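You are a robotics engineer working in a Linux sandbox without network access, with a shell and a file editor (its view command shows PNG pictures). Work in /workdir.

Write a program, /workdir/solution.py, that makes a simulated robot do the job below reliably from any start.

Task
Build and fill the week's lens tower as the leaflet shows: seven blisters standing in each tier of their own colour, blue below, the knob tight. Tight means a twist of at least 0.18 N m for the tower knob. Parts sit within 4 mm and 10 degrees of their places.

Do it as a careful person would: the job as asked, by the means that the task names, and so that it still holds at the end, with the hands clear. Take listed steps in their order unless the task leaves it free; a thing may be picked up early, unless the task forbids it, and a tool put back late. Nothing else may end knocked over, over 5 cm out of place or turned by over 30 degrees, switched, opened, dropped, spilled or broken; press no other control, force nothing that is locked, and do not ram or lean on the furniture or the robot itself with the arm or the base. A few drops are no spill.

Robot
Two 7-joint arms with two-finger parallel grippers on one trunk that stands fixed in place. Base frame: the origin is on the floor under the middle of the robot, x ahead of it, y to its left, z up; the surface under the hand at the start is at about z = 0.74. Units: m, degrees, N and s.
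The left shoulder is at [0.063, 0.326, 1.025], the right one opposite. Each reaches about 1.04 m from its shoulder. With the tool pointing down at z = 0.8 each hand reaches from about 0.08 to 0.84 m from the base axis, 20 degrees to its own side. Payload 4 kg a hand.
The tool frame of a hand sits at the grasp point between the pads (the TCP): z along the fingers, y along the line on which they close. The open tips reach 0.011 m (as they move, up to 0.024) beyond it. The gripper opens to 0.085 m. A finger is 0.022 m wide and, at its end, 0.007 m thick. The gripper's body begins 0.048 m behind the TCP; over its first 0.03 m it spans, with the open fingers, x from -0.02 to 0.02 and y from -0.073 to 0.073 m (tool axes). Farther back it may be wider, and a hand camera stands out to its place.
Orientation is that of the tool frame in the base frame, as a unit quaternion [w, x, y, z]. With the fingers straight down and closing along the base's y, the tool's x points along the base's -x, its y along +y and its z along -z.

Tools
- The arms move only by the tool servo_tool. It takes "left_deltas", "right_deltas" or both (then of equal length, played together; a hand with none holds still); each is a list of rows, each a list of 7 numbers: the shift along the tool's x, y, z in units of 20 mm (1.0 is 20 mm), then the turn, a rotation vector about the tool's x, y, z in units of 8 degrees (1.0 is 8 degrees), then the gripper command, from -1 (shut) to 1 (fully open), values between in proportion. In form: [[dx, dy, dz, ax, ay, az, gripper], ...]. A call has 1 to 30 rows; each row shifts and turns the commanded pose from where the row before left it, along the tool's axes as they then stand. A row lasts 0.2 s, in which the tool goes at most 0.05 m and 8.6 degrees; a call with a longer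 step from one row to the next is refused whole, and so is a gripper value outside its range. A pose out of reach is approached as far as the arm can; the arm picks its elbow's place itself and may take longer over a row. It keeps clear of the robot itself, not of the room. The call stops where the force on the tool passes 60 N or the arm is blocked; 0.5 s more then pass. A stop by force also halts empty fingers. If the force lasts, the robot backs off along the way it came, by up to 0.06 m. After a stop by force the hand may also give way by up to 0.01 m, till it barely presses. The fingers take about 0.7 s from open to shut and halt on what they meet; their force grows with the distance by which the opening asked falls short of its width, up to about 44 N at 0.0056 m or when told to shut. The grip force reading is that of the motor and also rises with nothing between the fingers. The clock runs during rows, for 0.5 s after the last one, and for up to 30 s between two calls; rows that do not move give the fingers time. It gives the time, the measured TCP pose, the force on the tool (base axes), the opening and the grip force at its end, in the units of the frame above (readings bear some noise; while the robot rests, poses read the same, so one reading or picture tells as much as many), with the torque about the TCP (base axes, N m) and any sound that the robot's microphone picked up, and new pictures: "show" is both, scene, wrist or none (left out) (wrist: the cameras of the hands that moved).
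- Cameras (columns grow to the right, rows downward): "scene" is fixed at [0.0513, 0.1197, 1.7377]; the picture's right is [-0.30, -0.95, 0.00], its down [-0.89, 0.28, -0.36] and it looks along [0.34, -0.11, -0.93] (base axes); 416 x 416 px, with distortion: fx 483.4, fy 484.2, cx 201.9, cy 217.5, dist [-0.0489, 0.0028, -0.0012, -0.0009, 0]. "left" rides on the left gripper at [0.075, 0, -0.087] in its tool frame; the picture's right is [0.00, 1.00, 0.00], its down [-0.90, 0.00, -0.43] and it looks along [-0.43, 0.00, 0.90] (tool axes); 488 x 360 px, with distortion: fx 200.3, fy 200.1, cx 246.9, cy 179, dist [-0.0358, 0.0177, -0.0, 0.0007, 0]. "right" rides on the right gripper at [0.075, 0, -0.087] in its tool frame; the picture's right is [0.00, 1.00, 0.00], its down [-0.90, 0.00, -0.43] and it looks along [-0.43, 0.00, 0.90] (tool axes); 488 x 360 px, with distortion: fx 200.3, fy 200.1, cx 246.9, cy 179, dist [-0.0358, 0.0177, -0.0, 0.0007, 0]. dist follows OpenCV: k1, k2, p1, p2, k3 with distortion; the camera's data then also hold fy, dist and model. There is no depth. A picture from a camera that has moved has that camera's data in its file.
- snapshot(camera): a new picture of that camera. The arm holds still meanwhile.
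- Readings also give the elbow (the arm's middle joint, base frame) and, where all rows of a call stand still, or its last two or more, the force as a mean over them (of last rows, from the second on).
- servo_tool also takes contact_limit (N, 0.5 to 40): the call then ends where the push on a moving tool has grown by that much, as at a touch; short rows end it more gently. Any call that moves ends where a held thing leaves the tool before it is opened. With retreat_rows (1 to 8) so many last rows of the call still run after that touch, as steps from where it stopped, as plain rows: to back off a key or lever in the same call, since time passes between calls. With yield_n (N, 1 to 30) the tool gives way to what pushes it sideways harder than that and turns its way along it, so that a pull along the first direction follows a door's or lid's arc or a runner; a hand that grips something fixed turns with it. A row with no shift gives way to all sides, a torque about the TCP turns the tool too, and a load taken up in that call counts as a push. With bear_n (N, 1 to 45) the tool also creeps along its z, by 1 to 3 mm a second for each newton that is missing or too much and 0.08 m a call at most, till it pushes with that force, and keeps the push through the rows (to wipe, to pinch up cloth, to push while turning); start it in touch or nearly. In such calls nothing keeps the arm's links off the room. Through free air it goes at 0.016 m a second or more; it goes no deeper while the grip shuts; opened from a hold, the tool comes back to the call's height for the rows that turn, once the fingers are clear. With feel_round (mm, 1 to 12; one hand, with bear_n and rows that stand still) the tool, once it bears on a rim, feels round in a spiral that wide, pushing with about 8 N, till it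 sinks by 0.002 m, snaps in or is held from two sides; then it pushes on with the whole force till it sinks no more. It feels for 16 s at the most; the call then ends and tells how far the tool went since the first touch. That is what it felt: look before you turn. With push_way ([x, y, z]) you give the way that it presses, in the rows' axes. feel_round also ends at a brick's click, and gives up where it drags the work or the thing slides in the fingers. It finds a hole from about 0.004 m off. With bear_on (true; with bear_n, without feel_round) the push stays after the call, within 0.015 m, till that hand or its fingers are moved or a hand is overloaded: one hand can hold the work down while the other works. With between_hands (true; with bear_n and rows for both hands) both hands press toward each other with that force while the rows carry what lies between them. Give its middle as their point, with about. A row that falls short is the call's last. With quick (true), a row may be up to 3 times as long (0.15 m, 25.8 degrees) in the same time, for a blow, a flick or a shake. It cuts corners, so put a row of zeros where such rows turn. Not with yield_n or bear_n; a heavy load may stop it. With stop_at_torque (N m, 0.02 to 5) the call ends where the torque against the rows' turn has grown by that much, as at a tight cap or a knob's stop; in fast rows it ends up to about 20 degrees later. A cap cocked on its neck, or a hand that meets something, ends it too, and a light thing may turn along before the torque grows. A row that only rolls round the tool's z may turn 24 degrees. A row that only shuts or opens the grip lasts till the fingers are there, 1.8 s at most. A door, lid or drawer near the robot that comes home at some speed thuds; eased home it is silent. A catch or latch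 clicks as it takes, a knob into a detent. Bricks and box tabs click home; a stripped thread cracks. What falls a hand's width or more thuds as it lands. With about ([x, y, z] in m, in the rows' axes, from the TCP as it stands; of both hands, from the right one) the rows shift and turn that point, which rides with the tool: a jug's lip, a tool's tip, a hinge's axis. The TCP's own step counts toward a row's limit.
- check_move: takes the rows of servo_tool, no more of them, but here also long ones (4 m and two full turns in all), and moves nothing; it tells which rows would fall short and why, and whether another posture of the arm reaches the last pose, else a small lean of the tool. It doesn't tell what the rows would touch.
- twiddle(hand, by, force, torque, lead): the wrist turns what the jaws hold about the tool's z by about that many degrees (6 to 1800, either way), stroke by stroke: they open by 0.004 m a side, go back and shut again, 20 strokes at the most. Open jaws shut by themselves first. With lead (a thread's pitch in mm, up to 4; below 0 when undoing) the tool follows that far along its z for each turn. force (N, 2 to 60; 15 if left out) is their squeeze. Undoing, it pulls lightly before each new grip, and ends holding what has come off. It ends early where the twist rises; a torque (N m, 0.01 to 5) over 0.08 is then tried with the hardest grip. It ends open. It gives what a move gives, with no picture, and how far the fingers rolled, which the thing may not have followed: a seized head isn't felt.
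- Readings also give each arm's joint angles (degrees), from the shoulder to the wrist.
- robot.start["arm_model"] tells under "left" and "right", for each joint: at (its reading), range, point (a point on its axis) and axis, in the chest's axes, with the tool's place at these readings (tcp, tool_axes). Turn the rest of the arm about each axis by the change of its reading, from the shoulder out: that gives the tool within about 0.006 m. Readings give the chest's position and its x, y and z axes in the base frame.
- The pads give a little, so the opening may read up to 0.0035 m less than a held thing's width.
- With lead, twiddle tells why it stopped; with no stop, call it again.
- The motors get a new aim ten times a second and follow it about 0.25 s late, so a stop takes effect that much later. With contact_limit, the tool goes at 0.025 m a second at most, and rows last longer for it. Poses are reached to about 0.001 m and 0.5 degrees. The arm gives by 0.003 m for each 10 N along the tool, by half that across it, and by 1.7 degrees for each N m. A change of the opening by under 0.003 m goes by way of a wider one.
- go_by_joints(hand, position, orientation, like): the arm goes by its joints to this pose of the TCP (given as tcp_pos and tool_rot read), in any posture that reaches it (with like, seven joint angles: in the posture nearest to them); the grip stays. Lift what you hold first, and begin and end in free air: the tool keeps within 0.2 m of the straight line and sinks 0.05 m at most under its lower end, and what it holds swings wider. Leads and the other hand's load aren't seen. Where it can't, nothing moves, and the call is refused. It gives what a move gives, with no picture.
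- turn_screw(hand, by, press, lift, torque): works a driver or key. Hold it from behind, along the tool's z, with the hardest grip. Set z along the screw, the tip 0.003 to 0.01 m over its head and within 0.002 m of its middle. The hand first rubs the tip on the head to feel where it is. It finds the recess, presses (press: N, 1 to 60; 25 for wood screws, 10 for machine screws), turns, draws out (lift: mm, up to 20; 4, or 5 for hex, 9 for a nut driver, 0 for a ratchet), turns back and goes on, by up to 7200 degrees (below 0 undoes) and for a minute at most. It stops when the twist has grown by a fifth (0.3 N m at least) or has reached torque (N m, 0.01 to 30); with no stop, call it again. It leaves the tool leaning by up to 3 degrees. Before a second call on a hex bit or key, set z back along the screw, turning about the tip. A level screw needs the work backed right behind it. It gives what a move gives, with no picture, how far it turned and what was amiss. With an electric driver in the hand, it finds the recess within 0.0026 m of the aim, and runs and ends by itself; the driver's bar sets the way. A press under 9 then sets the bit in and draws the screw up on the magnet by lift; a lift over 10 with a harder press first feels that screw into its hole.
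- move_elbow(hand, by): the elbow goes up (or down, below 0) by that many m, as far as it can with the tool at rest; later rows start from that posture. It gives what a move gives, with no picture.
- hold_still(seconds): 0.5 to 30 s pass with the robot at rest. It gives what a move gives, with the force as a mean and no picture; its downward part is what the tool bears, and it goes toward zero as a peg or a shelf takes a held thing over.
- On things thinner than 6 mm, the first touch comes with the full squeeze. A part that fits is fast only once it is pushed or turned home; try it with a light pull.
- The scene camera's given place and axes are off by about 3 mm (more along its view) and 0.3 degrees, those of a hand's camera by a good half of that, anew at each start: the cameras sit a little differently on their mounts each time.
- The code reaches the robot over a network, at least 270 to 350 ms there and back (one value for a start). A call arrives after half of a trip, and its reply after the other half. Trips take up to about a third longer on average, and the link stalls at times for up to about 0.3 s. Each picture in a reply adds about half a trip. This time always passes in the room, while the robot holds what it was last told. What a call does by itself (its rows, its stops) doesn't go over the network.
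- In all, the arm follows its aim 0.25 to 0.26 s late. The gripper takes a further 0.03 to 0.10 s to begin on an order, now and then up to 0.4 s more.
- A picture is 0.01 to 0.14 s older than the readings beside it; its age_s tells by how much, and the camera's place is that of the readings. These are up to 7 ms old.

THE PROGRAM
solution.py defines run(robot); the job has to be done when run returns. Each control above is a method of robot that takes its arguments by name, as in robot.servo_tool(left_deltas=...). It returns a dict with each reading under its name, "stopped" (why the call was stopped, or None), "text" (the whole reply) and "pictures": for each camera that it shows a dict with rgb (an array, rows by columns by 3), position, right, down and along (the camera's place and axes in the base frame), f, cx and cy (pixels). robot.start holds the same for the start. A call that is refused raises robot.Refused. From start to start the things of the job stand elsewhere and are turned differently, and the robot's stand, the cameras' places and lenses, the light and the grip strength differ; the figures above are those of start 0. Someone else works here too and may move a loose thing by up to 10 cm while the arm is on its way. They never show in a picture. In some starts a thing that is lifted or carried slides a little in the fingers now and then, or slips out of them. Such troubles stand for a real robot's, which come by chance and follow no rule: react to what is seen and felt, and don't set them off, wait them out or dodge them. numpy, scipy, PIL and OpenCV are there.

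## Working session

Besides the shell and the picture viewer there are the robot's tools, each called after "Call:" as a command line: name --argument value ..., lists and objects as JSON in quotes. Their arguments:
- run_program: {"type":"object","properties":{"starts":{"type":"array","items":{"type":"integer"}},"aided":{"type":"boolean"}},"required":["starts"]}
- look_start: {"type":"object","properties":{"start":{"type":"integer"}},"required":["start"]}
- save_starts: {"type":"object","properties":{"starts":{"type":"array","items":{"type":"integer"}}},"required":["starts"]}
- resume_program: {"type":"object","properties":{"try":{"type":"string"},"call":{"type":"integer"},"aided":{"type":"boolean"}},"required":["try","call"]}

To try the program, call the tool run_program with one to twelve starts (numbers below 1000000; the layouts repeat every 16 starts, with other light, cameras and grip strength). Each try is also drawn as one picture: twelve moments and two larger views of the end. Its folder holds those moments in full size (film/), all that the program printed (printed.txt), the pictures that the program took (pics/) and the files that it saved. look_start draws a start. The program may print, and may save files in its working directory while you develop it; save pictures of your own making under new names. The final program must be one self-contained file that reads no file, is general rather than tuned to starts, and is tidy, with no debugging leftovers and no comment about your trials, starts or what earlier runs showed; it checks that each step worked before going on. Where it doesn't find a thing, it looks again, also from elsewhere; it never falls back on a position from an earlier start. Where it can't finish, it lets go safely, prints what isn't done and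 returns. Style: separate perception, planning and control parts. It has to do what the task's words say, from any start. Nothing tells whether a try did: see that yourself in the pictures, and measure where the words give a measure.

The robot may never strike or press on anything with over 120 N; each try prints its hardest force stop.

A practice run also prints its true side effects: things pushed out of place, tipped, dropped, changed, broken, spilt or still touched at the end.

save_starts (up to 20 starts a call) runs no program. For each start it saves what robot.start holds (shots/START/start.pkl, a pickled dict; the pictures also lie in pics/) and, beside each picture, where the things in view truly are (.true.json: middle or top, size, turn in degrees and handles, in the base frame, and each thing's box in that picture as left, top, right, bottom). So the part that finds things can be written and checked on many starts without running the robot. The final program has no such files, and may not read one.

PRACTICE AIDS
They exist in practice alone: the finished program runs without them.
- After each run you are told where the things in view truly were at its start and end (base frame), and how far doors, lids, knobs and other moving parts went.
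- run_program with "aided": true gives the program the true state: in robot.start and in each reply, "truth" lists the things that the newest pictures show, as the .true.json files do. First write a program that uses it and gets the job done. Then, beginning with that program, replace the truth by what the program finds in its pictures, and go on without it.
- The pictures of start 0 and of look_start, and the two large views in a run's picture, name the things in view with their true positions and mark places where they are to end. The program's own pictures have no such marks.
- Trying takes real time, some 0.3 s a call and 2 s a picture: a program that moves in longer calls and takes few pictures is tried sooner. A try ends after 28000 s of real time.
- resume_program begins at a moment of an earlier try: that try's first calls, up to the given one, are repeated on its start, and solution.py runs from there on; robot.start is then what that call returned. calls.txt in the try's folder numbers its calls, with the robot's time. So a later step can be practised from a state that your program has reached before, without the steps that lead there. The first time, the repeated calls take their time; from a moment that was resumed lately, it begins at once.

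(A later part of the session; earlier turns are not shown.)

```bash
cd /workdir; cat src/g_job.py | head -520
```

```text
# ======================================================================================
# The job: looking
# ======================================================================================

MOST_SEARCHES = 45
SEARCH_PLACES = [np.array([x, y, MAT_TOP]) for x in (0.33, 0.52, 0.68) for y in (-0.38, -0.14, 0.14, 0.38)]


class Scout:
    """Moves the cameras about, and keeps the scene up to date with what they show."""

    def __init__(self, arms, scene):
        self.arms, self.scene, self.searches = arms, scene, 0

    def arm_at(self, position):
        return self.arms.make_way_for(self.arms.ranked(position)[0])

    def take_stock(self):
        scene, views = self.scene, []
        for arm in self.arms.both:
            arm.go_home()
            for x in (0.30, 0.50):
                self.arms.travel(arm, [look_pose((x, arm.side * 0.2, 1.12), 0, 0)])
                views.append(arm.look())
            self.arms.travel(arm, [arm.rest_pose()])
        scene.stack += self.round_parts('foot', FOOT, 'dark', 1, views)
        leaflet = find_leaflet(views, scene.foot.pose)
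        if leaflet is not None:
            scene.fixtures.append(Part('leaflet', LEAFLET, 'white', leaflet))
        for colour in ('purple', 'blue'):
            scene.loose += self.round_parts(colour + ' tier', TIER, colour, 1, views)
        for tier in list(scene.loose):
            arm = self.arm_at(place(tier.pose))
            views += self.calibrate(arm, tier)
            self.count_blisters(arm, tier, [view for view in views if view.mount is arm.mount])
        scene.stack.clear()
        scene.stack += self.round_parts('foot', FOOT, 'dark', 1, views)
        for kind in (('lid', LID, 'white', 1), ('spacer', SPACER, 'white', 2), ('knob', KNOB, 'dark', 1)):
            scene.loose += self.round_parts(*kind, views)
        scene.mat_points = [corner for part in scene.parts() for corner in part.solids()[0].corners()
                            if part.shape is not LEAFLET and tilt(part.pose) < 1 and part.pose[2, 3] > MAT_TOP - MM]
        for part in scene.parts(): note('stock', part.name, brief(part.pose)) if part.shape not in (RACK, BLISTER) else None  #D

    def round_parts(self, name, shape, colour, count, views):
        """Finds parts in the views, and adds views from elsewhere until all are found."""
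        places = sorted(SEARCH_PLACES, key=lambda spot: -abs(spot[1]))
        while True:
            frames = find_round(shape, colour, views, self.scene.parts(), count)
            if len(frames) == count:
                return [Part(name, shape, colour, frame) for frame in frames]
            if not places:
                raise Trouble(f'no {name} is in sight')
            spot = places.pop(0)
            views.append(self.arms.look_at(self.arm_at(spot), spot, 0.33))

    def count_blisters(self, arm, tier, views):
        """Notes the blisters of a tier's colour; those not in sight are left to be sought later."""
        name, racks = tier.colour + ' blister', place(tier.pose) - (0.15, 0, 0)
        for offset in ((0, 0, 0), (0.04, 0.05, 0), (-0.04, -0.05, 0), None):
            frames = find_blisters(tier.colour, views, self.scene.parts())
            if frames:
                racks = np.mean([place(frame) for frame in frames], 0)
            if len(frames) == DAYS or offset is None:
                break
            views.append(self.arms.look_at(arm, racks + offset, 0.23))
        self.scene.fixtures += [Part('rack', RACK, 'wood', frame) for frame in frames]
        for number in range(DAYS):
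            part = Part(name, BLISTER, tier.colour, frames[number] if number < len(frames) else pose(racks))
            part.located = number < len(frames)
            self.scene.loose.append(part)

    def calibrate(self, arm, tier):
        """Learns how the camera sits from views of a tier from all round; gives those views."""
        built_in, views = tier in self.scene.stack, []
        solids = FOOT.masks(self.scene.foot.pose) if built_in else self.scene.foot.solids()
        arm.asked_opening = WIDE_OPEN
        for yaw, distance, lean in [(30, 0.27, 0), (110, 0.19, 0), (200, 0.27, -12), (290, 0.19, 0)] * 3:
            deck, yaws = place(tier.pose) + UP * TIER.deck, arm.side * (yaw + np.array([0, -20, 20]))
            self.arms.travel(arm, self.arms.view_poses(arm, deck, distance, 12, yaws, (lean, lean + 15))[:8])
            view = arm.look()
            guess = search_shape(TIER, [tier.pose], [view], 6 * MM, solids=solids)[0][1]
            if fit_shape(TIER, guess, [view], (4 * MM, 4 * MM, 3 * MM, 2, 2, 3), solids).share < 0.6:
                views = []
                self.find_tower(arm) if built_in else self.find_again(tier)
                self.arms.make_way_for(arm)
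                continue
            views.append(view)
            if len(views) == 4:
                sway = (1e-5, 1e-3, 1e-3) if built_in else (MM, 1e-3, 1e-3) if tilt(tier.pose) < 1 else (1.5 * MM, 4, 4)
                earlier = arm.mount.error
                fit = fit_shape(TIER, tier.pose, views, (5 * MM, 5 * MM, *sway, 5), solids,
                                (5, 4, 3, 2, 1.5, 1.5), arm.mount)
                note('mount', arm.name, arm.mount.error[:3] * 1e3, np.degrees(arm.mount.error[3:]), np.round(fit.shares, 2), brief(fit.pose))  #D
                if min(fit.shares) > 0.6:
                    if built_in:
                        self.note_tower(tier, fit.pose)
                    else:
                        tier.pose = fit_resting(TIER, fit.pose, views).pose
                    return views
                views, arm.mount.error = [], earlier
        raise Trouble(f'the views of the {tier.name} do not agree')

    def tower_mark(self):
        """The topmost wide part of the tower."""
        return [part for part in self.scene.stack if part.shape in (FOOT, TIER, LID)][-1]

    def note_tower(self, mark, frame):
        self.scene.move_tower(frame)
        mark.pose = upright(place(mark.pose), heading(frame))

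    def fit_tower(self, arm, view, mark, span=6 * MM):
        """Fits a wide part of the tower within `span` of where it was."""
        solids = self.scene.solids(without=mark) + FOOT.masks(self.scene.foot.pose) * (mark.shape is TIER)
        if arm.load:
            solids += arm.load.shape.solids(view.tool @ arm.hold)
        shape, open_slots = mark.appearance(), mark.shape is TIER and len(mark.filled) < DAYS
        yaws = [0] if not open_slots else (0, -3, 3) if span < 0.01 else range(-24, 25, 6)
        guess = search_shape(shape, [mark.pose @ turn('z', yaw) for yaw in yaws], [view], span, 1.5 * MM, solids)[0][1]
        doubt = (4 * MM, 4 * MM, 1e-5, 1e-3, 1e-3, 2 if open_slots else 1e-3)
        fit = fit_shape(shape, guess, [view], doubt, solids, (4, 2, 1.5))
        note('tower', mark.name, 'share %.2f n %d' % (fit.share, fit.count), 'moved', (place(fit.pose) - place(mark.pose))[:2] * 1e3, '%.1f' % wrap(heading(fit.pose) - heading(mark.pose)), 'load' * bool(arm.load))  #D
        return fit

    def measure_tower(self, arm, view):
        """Measures the tower near where it was, and tells whether the view shows it there."""
        mark = self.tower_mark()
        fit = self.fit_tower(arm, view, mark)
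        if fit.share < 0.62 or fit.count < 30:
            return False
        self.note_tower(mark, fit.pose)
        return True

    def tower_moved(self, arm, view):
        """Whether a view past the part in the hand shows that the foot has left its place."""
        fit = self.fit_tower(arm, view, self.scene.foot)
        return fit.count > 12 and (fit.share < 0.5 or apart(fit.pose, self.scene.foot.pose) > 4.5 * MM)

    def find_tower(self, arm):
        """Looks down on the tower, and follows it if it was moved."""
        mark, foot = self.tower_mark(), self.scene.foot
        for extra in (0, 0.06, 0.13):
            view = self.arms.look_at(arm, mark.middle(), 3.8 * mark.shape.radius + extra, 3)
            earlier = mark.pose
            if not self.measure_tower(arm, view):
                self.note_tower(mark, self.fit_tower(arm, view, mark, 0.11).pose)
                if not self.measure_tower(arm, view):
                    self.note_tower(mark, earlier)
                    continue
            if mark is foot:
                foot.pose = foot.pose @ turn('z', foot_heading([view], foot.pose))
            elif apart(mark.pose, earlier) > 0.01:
                foot.pose = foot.pose @ turn('z', heading(mark.pose) - heading(earlier))
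            return
        raise Trouble('the tower is out of sight')

    def find_again(self, part):
        """Seeks a part that is not where it should be: round its last place first, then all over."""
        part.located, last = False, part.middle()
        places = [last, last, *sorted(SEARCH_PLACES, key=lambda spot: np.linalg.norm(spot - last))]
        for _ in range(len(places)):
            spot, self.searches = places.pop(0), self.searches + 1
            if self.searches > MOST_SEARCHES:
                break
            on_tower = np.hypot(*(spot - place(self.scene.foot.pose))[:2]) < TIER.radius
            spot = np.r_[spot[:2], min(spot[2], self.scene.next_seat()[2, 3]) if on_tower else MAT_TOP + 0.015]
            views = self.arms.look_around(self.arm_at(spot), spot)
            found = self.identify(part, views, spot) if len(views) > 1 else None
            note('find again', part.name, spot * 1e3, len(views), found and (brief(found[0]), found[1]))  #D
            if found:
                part.pose, part.resting = found
                if part.resting or np.hypot(*(part.middle() - spot)[:2]) < 0.06:
                    part.located = True
                    return
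                places.insert(0, part.middle())
        raise Trouble(f'the {part.name} is nowhere to be seen')

    def identify(self, part, views, spot):
        others = self.scene.parts(without=part)
        frames = [] if part.shape is BLISTER else find_round(part.shape, part.colour, views, others)
        return (frames[0], True) if frames else find_fallen(part.shape, part.colour, views, others, spot, 0.13)


# ======================================================================================
# The job: picking up and putting down
# ======================================================================================

class Handler:
    """Takes parts up, wherever and however they lie, and brings them into a grip that serves."""

    def __init__(self, arms, scene, scout):
        self.arms, self.scene, self.scout = arms, scene, scout

    def fetch(self, arm, part, grips):
        """Takes a part in a grip of rank 0; one that lies badly is stood on the mat on the way."""
        for _ in range(8):
            if not (part.located and part.resting):
                self.scout.find_again(part)
            for helper in sorted(self.arms.both, key=lambda other: other is not arm):
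                options = self.rank_grips(helper, part, grips)
                if options and options[0][0] < 4:
                    break
            else:
                helper, options = arm, self.rank_grips(arm, part, grips)
            if not options:
                raise Trouble(f'there is no room to grip the {part.name}')
            if self.pick_up(self.arms.make_way_for(helper), part, [grip for _, grip in options[:8]]):
                if helper is arm and arm.grip.rank == 0:
                    return
                self.put_down(helper, grips, arm)
        raise Trouble(f'the {part.name} could not be picked up')

    def rank_grips(self, arm, part, grips):
        """The grips for which there is room, with their costs, the cheapest first."""
        solids = [*self.scene.solids(without=part), floor_under(part)]
        options = []
        for grip in grips:
            tool = part.pose @ grip.pose
            if tool[2, 2] < -0.45 and abs(tool[2, 1]) < 0.8:
                room = grip.room(part.pose, solids)
                cost = arm.effort(tool) * (1 if grip.rank else 0.7) + 1.2 * grip.rank + abs(tool[2, 1])
                if room > 1.5 * MM:
                    options.append((cost + grip.lean() / 60 + 3 * soft(room, 8 * MM, 0), grip))
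        return sorted(options, key=lambda option: option[0])

    def pick_up(self, arm, part, grips):
        """Tries the first of the grips that is in reach, and tells whether the part is held."""
        views = []
        if part.resting and part.shape is not BLISTER:
            views.append(self.arms.look_at(arm, place(part.pose) + UP * part.shape.height))
        arm.asked_opening = max(grip.opening for grip in grips[:1])
        above = 0.04 if part.shape is BLISTER else 0.05
        grip = grips[self.arms.travel(arm, [pose(grip.retreat(part.pose) * above) @ part.pose @ grip.pose for grip in grips],
                                      [part.pose @ grip.pose for grip in grips])]
        in_part = grip.pose
        if part.resting:
            frame = self.refit(part, [*views, arm.look()])
            if frame is None:
                part.located = False
                return False
            spun = wrap(heading(frame) - heading(part.pose))
            part.pose = frame
            if part.shape is not BLISTER:
                in_part = turn('z', -spun) @ in_part
            elif abs(spun) > 30:
                return False
        target, out = part.pose @ in_part, grip.retreat(part.pose)
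        note('grip', part.name, arm.name, 'rank', grip.rank, 'w %.0f lean %.0f' % (grip.width * 1e3, grip.lean()), brief(target))  #D
        arm.asked_opening = grip.opening
        arm.move(pose(out * (0.02 if part.resting else 0.028)) @ target)
        if arm.move(target, 4 * MM if part.resting else 2 * MM, contact_limit=4):
            note('touched', (place(arm.tool) - place(target)) * 1e3, arm.force)  #D
            if np.linalg.norm(place(arm.tool) - place(target)) > 4 * MM:
                return self.back_off(arm, part, out)
            arm.move(pose(out * 1.5 * MM) @ arm.tool)
        else:
            arm.settle(target, 0.7 * MM)
        arm.set_opening(0)
        error = place(inverse(arm.tool) @ target)
        note('closed %.1f' % (arm.opening * 1e3), arm.force, error * 1e3)  #D
        if not max(grip.width - 4.5 * MM, grip.width / 2) < arm.opening < grip.width + 2.5 * MM:
            arm.set_opening(grip.opening)
            return self.back_off(arm, part, out)
        arm.load, arm.grip, arm.hold = part, grip, shift(error[0], 0, error[2]) @ inverse(in_part)
        part.located = False
        self.lift(arm)
        return True

    def refit(self, part, views):
        if part.shape is BLISTER:
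            return refit_blister(part.pose, views[-1])
        found = recognise_at(part.shape, place(part.pose), views, self.scene.solids(without=part))
        return found[1].pose if found and min(found[1].shares) > 0.45 else None

    def back_off(self, arm, part, out):
        arm.move(pose(out * 0.05) @ arm.tool)
        part.located = False
        return False

    def lift(self, arm):
        """Raises the part in the hand over the racks, and off the post if it is on it."""
        frame, foot = arm.tool @ arm.hold, self.scene.foot.pose
        lowest = carry(frame, skin_points(arm.load.shape))[:, 2].min()
        on_post = arm.load.shape is not BLISTER and apart(frame, foot) < 0.02
        clear = foot[2, 3] + FOOT.stud_top + 0.02 if on_post else max(RACK_FLOOR + 0.062, min(lowest + 0.03, 0.9))
        arm.rise(arm.tool[2, 3] + clear - lowest, 0.012)

    def put_down(self, arm, grips, next_arm):
        """Sets the part in the hand on a free spot, upright if the grip allows, and well turned."""
        part, shape = arm.load, arm.load.shape
        standing = arm.grip.rank < 2
        attitude_down = pose() if standing else pose(rotation=squared_up(DOWN @ arm.hold, shape, 60)[:3, :3])
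        centred = attitude_down @ shift(z=-shape.height / 2)
        centred = shift(z=MAT_TOP - carry(centred, skin_points(shape))[:, 2].min()) @ centred
        solids, points = [*self.scene.solids(), Box(pose(), (-2, -2, 0), (2, 2, MAT_TOP))], hand_points(arm.grip.opening)
        better = [grip for grip in grips if grip.rank == (0 if standing else 1)][::1 if shape is BLISTER else 6]
        options = []
        for spot, yaw in product(self.scene.free_spots(size_of(shape), place(arm.tool)), range(0, 360, 30)):
            frame = upright((*spot, 0), yaw) @ centred
            tool = frame @ inverse(arm.hold)
            onward = [strain(frame @ grip.pose, next_arm.side) + 3 * soft(grip.room(frame, solids), 8 * MM, 0)
                      for grip in better if (frame @ grip.pose)[2, 2] < -0.45]
            if clearance([tool], points[points[:, 2] < 0], solids) > 6 * MM:
                options.append((arm.effort(tool) + min(onward, default=0) + 1e-3 * len(options), frame))
        frames = [frame for _, frame in sorted(options, key=lambda option: option[0])[:12]]
        tools = [frame @ inverse(arm.hold) for frame in frames]
        number = self.arms.travel(arm, [shift(z=0.03) @ tool for tool in tools], tools)
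        arm.move(shift(z=0.013) @ tools[number])
        stopped = arm.move(shift(z=-3 * MM) @ tools[number], 1.5 * MM, contact_limit=2.5)
        note('put down', part.name, standing, brief(frames[number]), bool(stopped), (place(arm.tool) - place(tools[number])) * 1e3, arm.force)  #D
        arm.let_go(arm.grip.opening - arm.grip.width)
        arm.rise(arm.tool[2, 3] + 0.05, 0.012)
        part.pose, part.located, part.resting = frames[number], True, standing

    def free_hands(self, grips):
        """After a step went wrong: puts down what a hand still holds, and raises the hands."""
        for arm in self.arms.both:
            try:
                if arm.load:
                    self.lift(arm)
                    self.put_down(arm, grips, arm)
            except Slipped:
                pass
            if not arm.load:
                arm.rise(min(arm.tool[2, 3] + 0.04, 1.0))


# ======================================================================================
# The job: building
# ======================================================================================

TIGHT = 0.26
SLOT_DEPTH = TIER.deck - TIER.slot_floor
FEELING_STEPS = [(0, 0), (0, 0), (0, 1), (0, -1), (1, 0), (-1, 0), (1, 1), (-1, -1), (-1, 1), (1, -1)]


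class Builder:
    """The leaflet's steps. Each is checked, and done again where it did not work."""

    def __init__(self, robot):
        self.scene = Scene()
        self.arms = Arms(robot, self.scene)
        self.scout = Scout(self.arms, self.scene)
        self.handler = Handler(self.arms, self.scene, self.scout)

    def steps(self):
        return [('finding the parts', self.scout.take_stock),
                ('the blue tier', lambda: self.stack_up('blue tier')),
                ('the blue blisters', self.fill_tier),
                ('the first spacer', lambda: self.stack_up('spacer')),
                ('the purple tier', lambda: self.stack_up('purple tier')),
                ('the purple blisters', self.fill_tier),
                ('the second spacer', lambda: self.stack_up('spacer')),
                ('the lid', lambda: self.stack_up('lid')),
                ('the knob', self.fit_knob)]

    # ---- the parts on the post ----

    def stack_up(self, name):
        part = min(self.scene.named(name), key=lambda part: min(apart(arm.tool, part.pose) for arm in self.arms.both))
        self.scene.add_to_stack(part, self.bring_to_post(part))

    def bring_to_post(self, part):
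        """Puts a round part on the post, and gives its pose as it is seen there."""
        scene = self.scene
        grips = round_grips(part.shape, scene.next_seat(), scene.foot.solids())
        for attempt in range(6):
            arm = self.arms.ranked(place(part.pose))[attempt == 4]
            try:
                if part.located and part.resting:
                    self.scout.find_tower(self.arms.make_way_for(arm))
                self.handler.fetch(arm, part, grips)
                self.thread(arm)
            except Trouble as trouble:
                print(trouble)
                self.handler.free_hands(grips)
            if not part.located and apart(part.pose, scene.foot.pose) < 0.03:
                frame = self.seen_on_post(self.arms.make_way_for(arm), part)
                if frame is not None:
                    return frame
        raise Trouble(f'the {part.name} is not on the post')

    def thread(self, arm):
        """Lowers the part in the hand down the post, and lets go."""
        scene, shape = self.scene, arm.load.shape
        start = scene.foot.pose[2, 3] + FOOT.stud_top - scene.next_seat()[2, 3]
        # A spacer is let go just before the fingers reach the blisters; the knob stays on its thread.
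        end = {SPACER: 4.5 * MM, KNOB: 7 * MM}.get(shape, 0)

        def seat(spin, height, aside=(0, 0)):
            return shift(*aside, height) @ scene.next_seat() @ turn('z', spin) @ inverse(arm.hold)

        solids, points = scene.solids(), hand_points(arm.opening)
        spins = sorted(np.arange(0, 360, DAY_ANGLE if shape is TIER else 15),
                       key=lambda spin: arm.effort(seat(spin, end)) + strain(seat(spin, start), arm.side)
                       + 10 * soft(clearance([seat(spin, end)], points, solids), 4 * MM, -10 * MM))[:10]
        spin = spins[self.arms.travel(arm, [seat(spin, start + 0.022) for spin in spins],
                                      [seat(spin, end) for spin in spins], (place(scene.foot.pose), 0.1))]
        view = arm.look()
        self.measure_hold(arm, view)
        if self.scout.tower_moved(arm, view):
            raise Trouble('the tower is not where it was')
        arm.settle(seat(spin, start + 0.012), 0.7 * MM)
        aside, twist, taper = np.zeros(2), 0, start - (FOOT.stud_top - FOOT.post_top) - 3 * MM
        for number, step in enumerate(FEELING_STEPS[2:] * 2):
            arm.move(seat(spin + twist, end - (shape is not SPACER) * 2 * MM, aside), 3 * MM, contact_limit=6)
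            offset = place(arm.tool) - place(seat(spin + twist, 0))
            note('lower', arm.load.name, offset * 1e3, 'F', arm.force, twist)  #D
            if offset[2] < end + {LID: 5 * MM, KNOB: 2 * MM}.get(shape, 7 * MM):
                arm.let_go(0.01)
                arm.rise(seat(spin, start + 0.035 - shape.height)[2, 3])
                return
            # On the post, the hand goes on from where the post pushes it; on its top, it feels round.
            aside = offset[:2] + arm.force[:2] * 0.3 * MM if offset[2] < taper else np.array(step) * 2 * MM
            twist = (0, 0, 4, -4)[number % 4] * (shape is TIER and offset[2] > taper - 0.012)
            arm.rise(arm.tool[2, 3] + 3 * MM * (offset[2] >= taper))
            arm.move(seat(spin + twist, offset[2] + 3 * MM, aside))
        raise Trouble(f'the {arm.load.name} does not go down the post')

    def measure_hold(self, arm, view):
        """Measures how the part sits in the hand; a small one is corrected only if it has slid."""
        shape, expected = arm.load.shape, view.tool @ arm.hold
        doubt = (2 * MM, 2 * MM, 1.5 * MM, 3, 3, 5 if shape is TIER else 1e-3)
        fits = [fit_shape(shape, shift(z=-slide) @ expected, [view], doubt) for slide in (0, 4 * MM, 8 * MM)]
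        fit = max(fits, key=lambda fit: fit.share + 0.1 * (fit is fits[0]))
        change = step_of(inverse(expected) @ fit.pose)
        note('hold', arm.load.name, np.round([f.share for f in fits], 2), change[:3] * 1e3, np.degrees(change[3:]))  #D
        if fit.share > 0.6 and (shape in (TIER, LID) or np.linalg.norm(change[:3]) > 2.5 * MM):
            arm.hold = inverse(view.tool) @ fit.pose

    def seen_on_post(self, arm, part):
        """The pose of a part that is seen, aslant, to sit on top of the stack; or None."""
        scene, shape = self.scene, part.appearance()
        highest = {KNOB: 11 * MM, SPACER: 6 * MM}.get(part.shape, 4 * MM)
        arm.asked_opening = WIDE_OPEN
        for distance, lean in ((0.17, 20), (0.22, 28), (0.19, 10)):
            view = self.arms.look_at(arm, place(scene.next_seat()) + UP * shape.height, distance, 12, (lean, lean + 10))
            if shape.radius < 0.03:
                self.scout.measure_tower(arm, view)
            seat = scene.next_seat()
            solids = [] if shape is KNOB else [*scene.solids(), *FOOT.masks(scene.foot.pose)]
            fit = fit_on_post(shape, shift(z=(highest - 4 * MM) / 2) @ seat, view, solids)
            rise = fit.pose[2, 3] - seat[2, 3]
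            note('on post', part.name, 'share %.2f n %d' % (fit.share, fit.count), (place(fit.pose) - place(seat)) * 1e3, '%.1f' % wrap(heading(fit.pose) - heading(seat), DAY_ANGLE))  #D
            if fit.share > 0.5 and -5 * MM < rise < highest:
                return upright((*fit.pose[:2, 3], seat[2, 3] + rise * (shape is KNOB)), heading(fit.pose))
        return None

    # ---- the blisters ----

    def fill_tier(self):
        scene, tier = self.scene, self.scene.stack[-1]
        lowest_tier = len(scene.stack) == 2
        if lowest_tier:
            for arm in sorted(self.arms.both, key=lambda arm: -apart(arm.tool, tier.pose)):
                self.scout.calibrate(self.arms.make_way_for(arm), tier)
        grips = blister_grips(8 if lowest_tier else 0)
        arm, failures = None, 0
        while len(tier.filled) < DAYS:
            day, part = len(tier.filled), scene.named(tier.colour + ' blister')[0]
            try:
                arm = arm or self.look_into_slot(tier, day, part, grips[0])[0]
                self.handler.fetch(arm, part, grips)
                self.insert(arm, tier, day)
            except Trouble as trouble:
                print(trouble)
                self.handler.free_hands(grips)
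                if not isinstance(trouble, Slipped):
                    scene.loose.append(scene.loose.pop(scene.loose.index(part)))
            arm = None
            if not part.located and apart(part.pose, tier.pose @ TIER.seat(day)) < 0.03:
                arm = self.confirm_blister(tier, day, part, grips[0])
            failures += arm is None
            if failures > 12:
                raise Trouble(f'{DAYS - len(tier.filled)} {tier.colour} blisters are not in the tier')

    def look_into_slot(self, tier, day, part, grip):
        """Measures the tower from over a slot, with an arm that can fill it; gives arm and view."""
        def seat(height):
            return shift(z=height) @ tier.pose @ TIER.seat(day) @ grip.pose

        for arm in self.arms.ranked(place(part.pose), [seat(0.03)]):
            self.arms.make_way_for(arm).asked_opening = 0.04
            try:
                for sure in (False, True):
                    self.arms.travel(arm, [seat(SLOT_DEPTH + 0.045)], [seat(0)])
                    view = arm.look()
                    if self.scout.measure_tower(arm, view) or sure:
                        return arm, view
                    self.scout.find_tower(arm)
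            except Trouble as trouble:
                print(trouble)
        raise Trouble(f'a slot of the {tier.name} is out of reach')

    def confirm_blister(self, tier, day, part, grip):
        """Looks for a blister in its slot from over the next one; if it is there, gives the arm."""
        following = next((other for other in self.scene.named(part.name) if other is not part), None)
        tier.filled.append(day)
        arm, view = self.look_into_slot(tier, day + 1, following or tier, grip)
        contrasts = [label_contrast(view, tier.pose @ TIER.seat(other), tier.colour) for other in (day, day + 1)]
        note('label', day, np.round(contrasts, 2).tolist())  #D
        if contrasts[0] < 0.45:
            tier.filled.pop()
            return None
        self.scene.loose.remove(part)
        return arm

    def insert(self, arm, tier, day):
        """Brings the blister in the hand in from the side, feels it into its slot and lets go."""
        def seat(height, aside=(0, 0)):
            return tier.pose @ TIER.seat(day) @ shift(*aside, height) @ inverse(arm.hold)

        hover, deck = SLOT_DEPTH + 0.016, SLOT_DEPTH
        for sure in (False, True):
            if sure:
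                self.scout.find_tower(arm)
            beside, above = seat(hover + 2 * MM, (0.055, 0)), seat(hover + 0.035)
            waits = [above] if strain(beside, arm.side) > strain(above, arm.side) + 1.5 else [beside, above]
            self.arms.travel(arm, waits, [seat(0)] * 2, (place(tier.pose), 0.095))
```

```bash
cd /workdir; sed -n '520,$p' src/g_job.py; cat src/f_control.py
```

```text
            self.arms.travel(arm, waits, [seat(0)] * 2, (place(tier.pose), 0.095))
            if sure or not self.scout.tower_moved(arm, arm.look()):
                break
        arm.move(seat(hover), 0.015)
        for step in FEELING_STEPS:
            aside = np.array(step) * 0.9 * MM
            if not arm.move(seat(deck + 2 * MM, aside), 2.5 * MM, contact_limit=2.5):
                arm.settle(seat(deck + 2 * MM, aside), 0.4 * MM)
            stopped = arm.move(seat(0.5 * MM, aside), 1.5 * MM, contact_limit=3)
            height = arm.tool[2, 3] - seat(0)[2, 3]
            note('insert', day, bool(stopped), place(inverse(tier.pose @ TIER.seat(day)) @ arm.tool @ arm.hold) * 1e3, 'F', arm.force)  #D
            if height < SLOT_DEPTH - 3 * MM:
                break
            deck = max(SLOT_DEPTH, height)
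            arm.rise(arm.tool[2, 3] + 3 * MM)
        else:
            raise Trouble(f'the {arm.load.name} does not go into its slot')
        arm.let_go(0.012)
        arm.rise(arm.tool[2, 3] + 0.025)
        if height > 2.5 * MM:
            self.press_home(arm, tier.pose @ TIER.seat(day) @ arm.grip.pose)

    def press_home(self, arm, gripping):
        """Pushes a blister to the floor of its slot with the shut fingers."""
        touching = shift(z=BLISTER.height - BLISTER.rail_height - 4 * MM) @ gripping
        arm.asked_opening = 0
        arm.move(shift(z=0.02) @ touching)
        arm.move(shift(z=-MM) @ touching, 1.5 * MM, contact_limit=4)
        note('pressed', (place(arm.tool) - place(touching)) * 1e3, arm.force)  #D
        arm.rise(arm.tool[2, 3] + 0.02)

    # ---- the knob ----

    def fit_knob(self):
        knob, = self.scene.named('knob')
        for _ in range(4):
            knob.pose = self.bring_to_post(knob)
            try:
                if self.tighten(knob):
                    return self.scene.add_to_stack(knob, knob.pose)
            except Trouble as trouble:
                print(trouble)
        raise Trouble('the knob is not tight')

    def tighten(self, knob):
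        """Screws the knob down. True when the twist is reached with the knob down on the lid."""
        seat = self.scene.next_seat()
        arm = self.arms.make_way_for(min(self.arms.both, key=lambda arm: strain(
            seat @ turn('z', arm.side * 120) @ pinch(0, 0, 0), arm.side)))
        grip = pinch(2 * KNOB.radius, 4 * MM, 0)
        for _ in range(4):
            arm.asked_opening = 2 * KNOB.radius + 0.014
            tools = sorted((upright(place(knob.pose), yaw) @ grip for yaw in range(0, 360, 30)), key=arm.effort)
            self.arms.travel(arm, [shift(z=0.04) @ tool for tool in tools], tools)
            fit = fit_on_post(KNOB, knob.pose, arm.look(), [])
            note('knob', '%.2f' % fit.share, brief(fit.pose))  #D
            centre, height, tight = fit.pose[:2, 3], knob.pose[2, 3], False
            for _ in range(6):
                target = upright((*centre, height), heading(arm.tool)) @ grip
                if arm.move(target, 4 * MM, contact_limit=4):
                    break
                arm.settle(target, 0.5 * MM)
                rolled, tight = arm.twist(720, TIGHT)
                note('twist', rolled, tight, brief(arm.tool))  #D
                height = max(seat[2, 3], height - KNOB.pitch * rolled / 360)
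                if tight and rolled < 30:
                    break
            else:
                tight = False
            arm.rise(arm.tool[2, 3] + 0.05)
            self.arms.go_home(arm)
            frame = self.seen_on_post(arm, knob)
            if frame is None:
                return False
            knob.pose = frame
            if tight and frame[2, 3] < seat[2, 3] + 3.5 * MM:
                return True
        return False

    def finish(self):
        """Puts down whatever is still held, and takes the hands away."""
        try:
            self.handler.free_hands([])
            for arm in self.arms.both:
                if apart(arm.tool, arm.rest_pose()) > 0.02:
                    self.arms.travel(arm, [arm.rest_pose()])
        except Trouble as trouble:
            print(trouble)


def run(robot):
    builder = Builder(robot)
    steps = builder.steps()
    try:
        while steps:
            steps[0][1]()
            steps.pop(0)
    except (Trouble, robot.Refused) as trouble:
        print(f'Stopped: {trouble}. Not done: {", ".join(name for name, _ in steps)}.')
    builder.finish()
    if not steps:
        print('The tower is built and filled, and the knob is tight.')

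# ======================================================================================
# Control
# ======================================================================================

WIDE_OPEN = 0.085
SLIP_NOTICE = 4  # rows that pass before the robot reports a lost part
HOME_JOINTS = {'left': [-20, 20, -45, 95, 15, 75, 150], 'right': [-35, 20, -65, 95, 20, 78, 147]}


class Trouble(Exception):
    """A step did not work; the message says what was seen or felt."""


class Slipped(Trouble):
    """The part in the hand has left it."""


class Arm:
    """One arm with its gripper and its camera."""

    def __init__(self, robot, name):
        self.robot, self.name, self.side = robot, name, 1 if name == 'left' else -1
        self.mount, self.asked_opening, self.yaw = Mount(), WIDE_OPEN, 0.0
        self.load, self.grip, self.hold, self.offset = None, None, None, np.zeros(3)
        self.read(robot.start)

    def read(self, reply):
        w, x, y, z = reply[self.name + '_tool_rot']
        self.tool = pose(reply[self.name + '_tcp_pos'] + self.offset, Rotation.from_quat([x, y, z, w]).as_matrix())
        self.yaw += wrap(heading(self.tool) - self.yaw)
        self.opening = reply[self.name + '_opening']
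        self.force = np.array(reply[self.name + '_ft_force'])
        self.joints = np.array(reply[self.name + '_joint angles'])
        return reply

    def look(self):
        """Takes a picture. The camera's place tells the hand's better than the readings do."""
        view = View(self.robot.snapshot(camera=self.name)['pictures'][self.name], self.opening, self.mount)
        self.offset += (place(view.tool) - place(self.tool)) / 2
        self.tool = view.tool
        return view

    def points(self):
        """Points on the hand and on what it holds, in the tool's frame."""
        points = hand_points(self.opening if self.load else self.asked_opening)
        return np.vstack([points, carry(self.hold, skin_points(self.load.shape))]) if self.load else points

    def rows(self, tools):
        grip = float(np.clip(2 * self.asked_opening / WIDE_OPEN - 1, -1, 1))
        steps = [step_of(inverse(a) @ b) for a, b in zip([self.tool, *tools], tools)]
        return [[*map(float, step[:3] / 0.02), *map(float, np.degrees(step[3:]) / 8), grip] for step in steps]

    def follow(self, tools, **options):
        """Runs through poses that are a row apart. Gives the reason of a stop, or None."""
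        rows = self.rows(tools)
        for first in range(0, len(rows), 30):
            yaw = self.yaw + sum(wrap(heading(b) - heading(a))
                                 for a, b in zip([self.tool, *tools[first:]], tools[first:first + 30]))
            track = [self.tool, *tools[first:first + 30]]
            reply = self.robot.servo_tool(**{self.name + '_deltas': rows[first:first + 30]}, **options)
            self.yaw = (self.yaw + yaw) / 2 if reply['stopped'] else yaw
            self.read(reply)
            if self.load and (self.opening < self.grip.width / 2 or 'left the tool' in (reply['stopped'] or '')):
                reached = np.argmin([np.linalg.norm(place(tool) - place(self.tool)) for tool in track])
                part = self.unload(track[max(reached - SLIP_NOTICE, 0)])
                raise Slipped(f'the {part.name} slipped out of the {self.name} hand')
            if reply['stopped']:
                return reply['stopped']
        return None

    def move(self, target, step=0.03, **options):
        """A straight move with little turning."""
        yaw = self.yaw + wrap(heading(target) - self.yaw)
        return self.follow(between(self.tool, self.yaw, target, yaw, step), **options)

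    def rise(self, height, step=0.03):
        if height > self.tool[2, 3]:
            self.move(at_height(self.tool, height), step)

    def settle(self, target, within, tries=4):
        """Corrects the pose until it is level within `within` of the target."""
        for _ in range(tries):
            if apart(self.tool, target) < within and abs(self.tool[2, 3] - target[2, 3]) < within + MM:
                break
            if np.linalg.norm(self.force) > 5:
                break
            self.move(target)

    def routes(self, target, solids, avoid=None):
        """Yields the clear ways to a pose, the best first."""
        for yaw, circle_to_avoid in product(wound_yaws(target, self.side, self.yaw), [avoid, None][not avoid:]):
            route = plan_route(self.tool, self.yaw, target, yaw, self.points(), solids,
                               0.03 if self.load else 0.045, circle_to_avoid)
            if route:
                yield route

    def effort(self, tool):
        return strain(tool, self.side) + abs(wound_yaws(tool, self.side, self.yaw)[0] - self.yaw) / 400

    def can_follow(self, tools):
        picks = np.unique(np.linspace(0, len(tools) - 1, min(len(tools), 30)).round().astype(int))
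        try:
            reply = self.robot.check_move(**{self.name + '_deltas': self.rows([tools[i] for i in picks])})
        except self.robot.Refused:
            return False
        return 'every row is in reach' in reply['text']

    def drive(self, route):
        stopped = self.follow(route)
        miss = step_of(inverse(route[-1]) @ self.tool)
        if stopped or np.linalg.norm(miss[:3]) > 0.012 or np.linalg.norm(miss[3:]) > np.radians(4):
            raise Trouble(f'the {self.name} arm did not arrive ({stopped or "out of reach"})')

    def set_opening(self, opening):
        self.asked_opening = opening
        self.follow([self.tool])

    def unload(self, tool):
        """Notes that the part left the hand at that pose, and gives the part."""
        part, self.load = self.load, None
        part.pose = tool @ self.hold
        return part

    def let_go(self, spare):
        part = self.unload(self.tool)
        self.set_opening(self.grip.width + spare)
        return part

    def twist(self, degrees, torque):
        """Turns the knob between the fingers; gives how far, and whether the torque was reached."""
        reply = self.read(self.robot.twiddle(hand=self.name, by=degrees, force=15, torque=torque,
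                                             lead=float(np.sign(degrees) * KNOB.pitch / MM)))
        self.asked_opening = self.opening
        return abs(reply.get('fingers rolled', 0)), 'rose to the torque' in (reply['stopped'] or '')

    def go_home(self):
        """Goes to the arm's own side, elbow up, with the last joint unwound."""
        self.read(self.robot.go_by_joints(hand=self.name, position=[0.42, self.side * 0.27, 1.07],
                                          orientation=[0, 0, 1, 0], like=HOME_JOINTS[self.name]))
        self.yaw = heading(self.tool)

    def rest_pose(self):
        return shift(0.36, self.side * 0.46, 1.06) @ attitude(self.side * 75)


class Arms:
    """Both arms. One works at a time, and its ways keep clear of what the scene holds."""

    def __init__(self, robot, scene):
        self.scene, self.both = scene, [Arm(robot, 'left'), Arm(robot, 'right')]

    def ranked(self, position, poses=()):
        """The arm on that side of the tower first, unless the poses are much easier for the other."""
        side = np.sign(position[1] - (self.scene.foot.pose[1, 3] if self.scene.stack else 0))
        return sorted(self.both, key=lambda arm: (arm.side != side) + sum(strain(tool, arm.side) for tool in poses))

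    def make_way_for(self, arm):
        for other in self.both:
            if other is not arm and apart(other.tool, other.rest_pose()) > 0.02:
                self.travel(other, [other.rest_pose()])
        return arm

    def travel(self, arm, targets, then=None, avoid=None):
        """Goes to the first of the targets from which the arm can go on, and gives its number."""
        solids = self.scene.solids()
        for fresh_posture in (False, True):
            if fresh_posture and targets:
                self.go_home(arm)
            for number, target in enumerate(targets):
                for route in arm.routes(target, solids, avoid):
                    if arm.can_follow(route + ([then[number]] if then else [])):
                        arm.drive(route)
                        return number
                note('no way', arm.name, number, brief(target))  #D
        raise Trouble(f'the {arm.name} arm finds no way')

    def go_home(self, arm):
        arm.rise(1.03)
        arm.go_home()

    def view_poses(self, arm, position, distance, slant, yaws, leans):
        """Poses that show a place, the easiest and clearest first."""
        solids, points = self.scene.solids(), arm.points()
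        tools, costs = [], []
        for extra, lean, yaw in product((0, 0.04, 0.09), leans, yaws):
            tool = look_pose(position, distance + extra, yaw, lean, slant)
            eye = place(tool @ CAMERA_SEAT)
            sight = np.linspace(position + unit(eye - position) * 0.05, eye, 20)
            if clearance([tool], points, solids) > 0.018:
                tools.append(tool)
                costs.append(arm.effort(tool) + 12 * extra + abs(lean - leans[0]) / 50
                             + 1.5 * (clearance([pose()], sight, solids) < 0.01))
        return [tools[i] for i in np.argsort(costs)]

    def look_at(self, arm, position, distance=0.27, slant=8.0, leans=(0, 15)):
        """A picture of a place, from `slant` plus one of the leans off the vertical."""
        self.travel(arm, self.view_poses(arm, position, distance, slant, range(0, 360, 30), leans)[:8])
        return arm.look()

    def look_around(self, arm, position, count=3):
        """Pictures of a place from different sides."""
        arm.asked_opening, views = WIDE_OPEN, []
        for _ in range(count):
            yaws = [yaw for yaw in range(0, 360, 20)
                    if all(abs(wrap(yaw - heading(view.tool))) > 85 for view in views)]
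            try:
                self.travel(arm, self.view_poses(arm, position, 0.21, 14, yaws, (15, 0))[:6])
            except Trouble:
                break
            views.append(arm.look())
        return views
```

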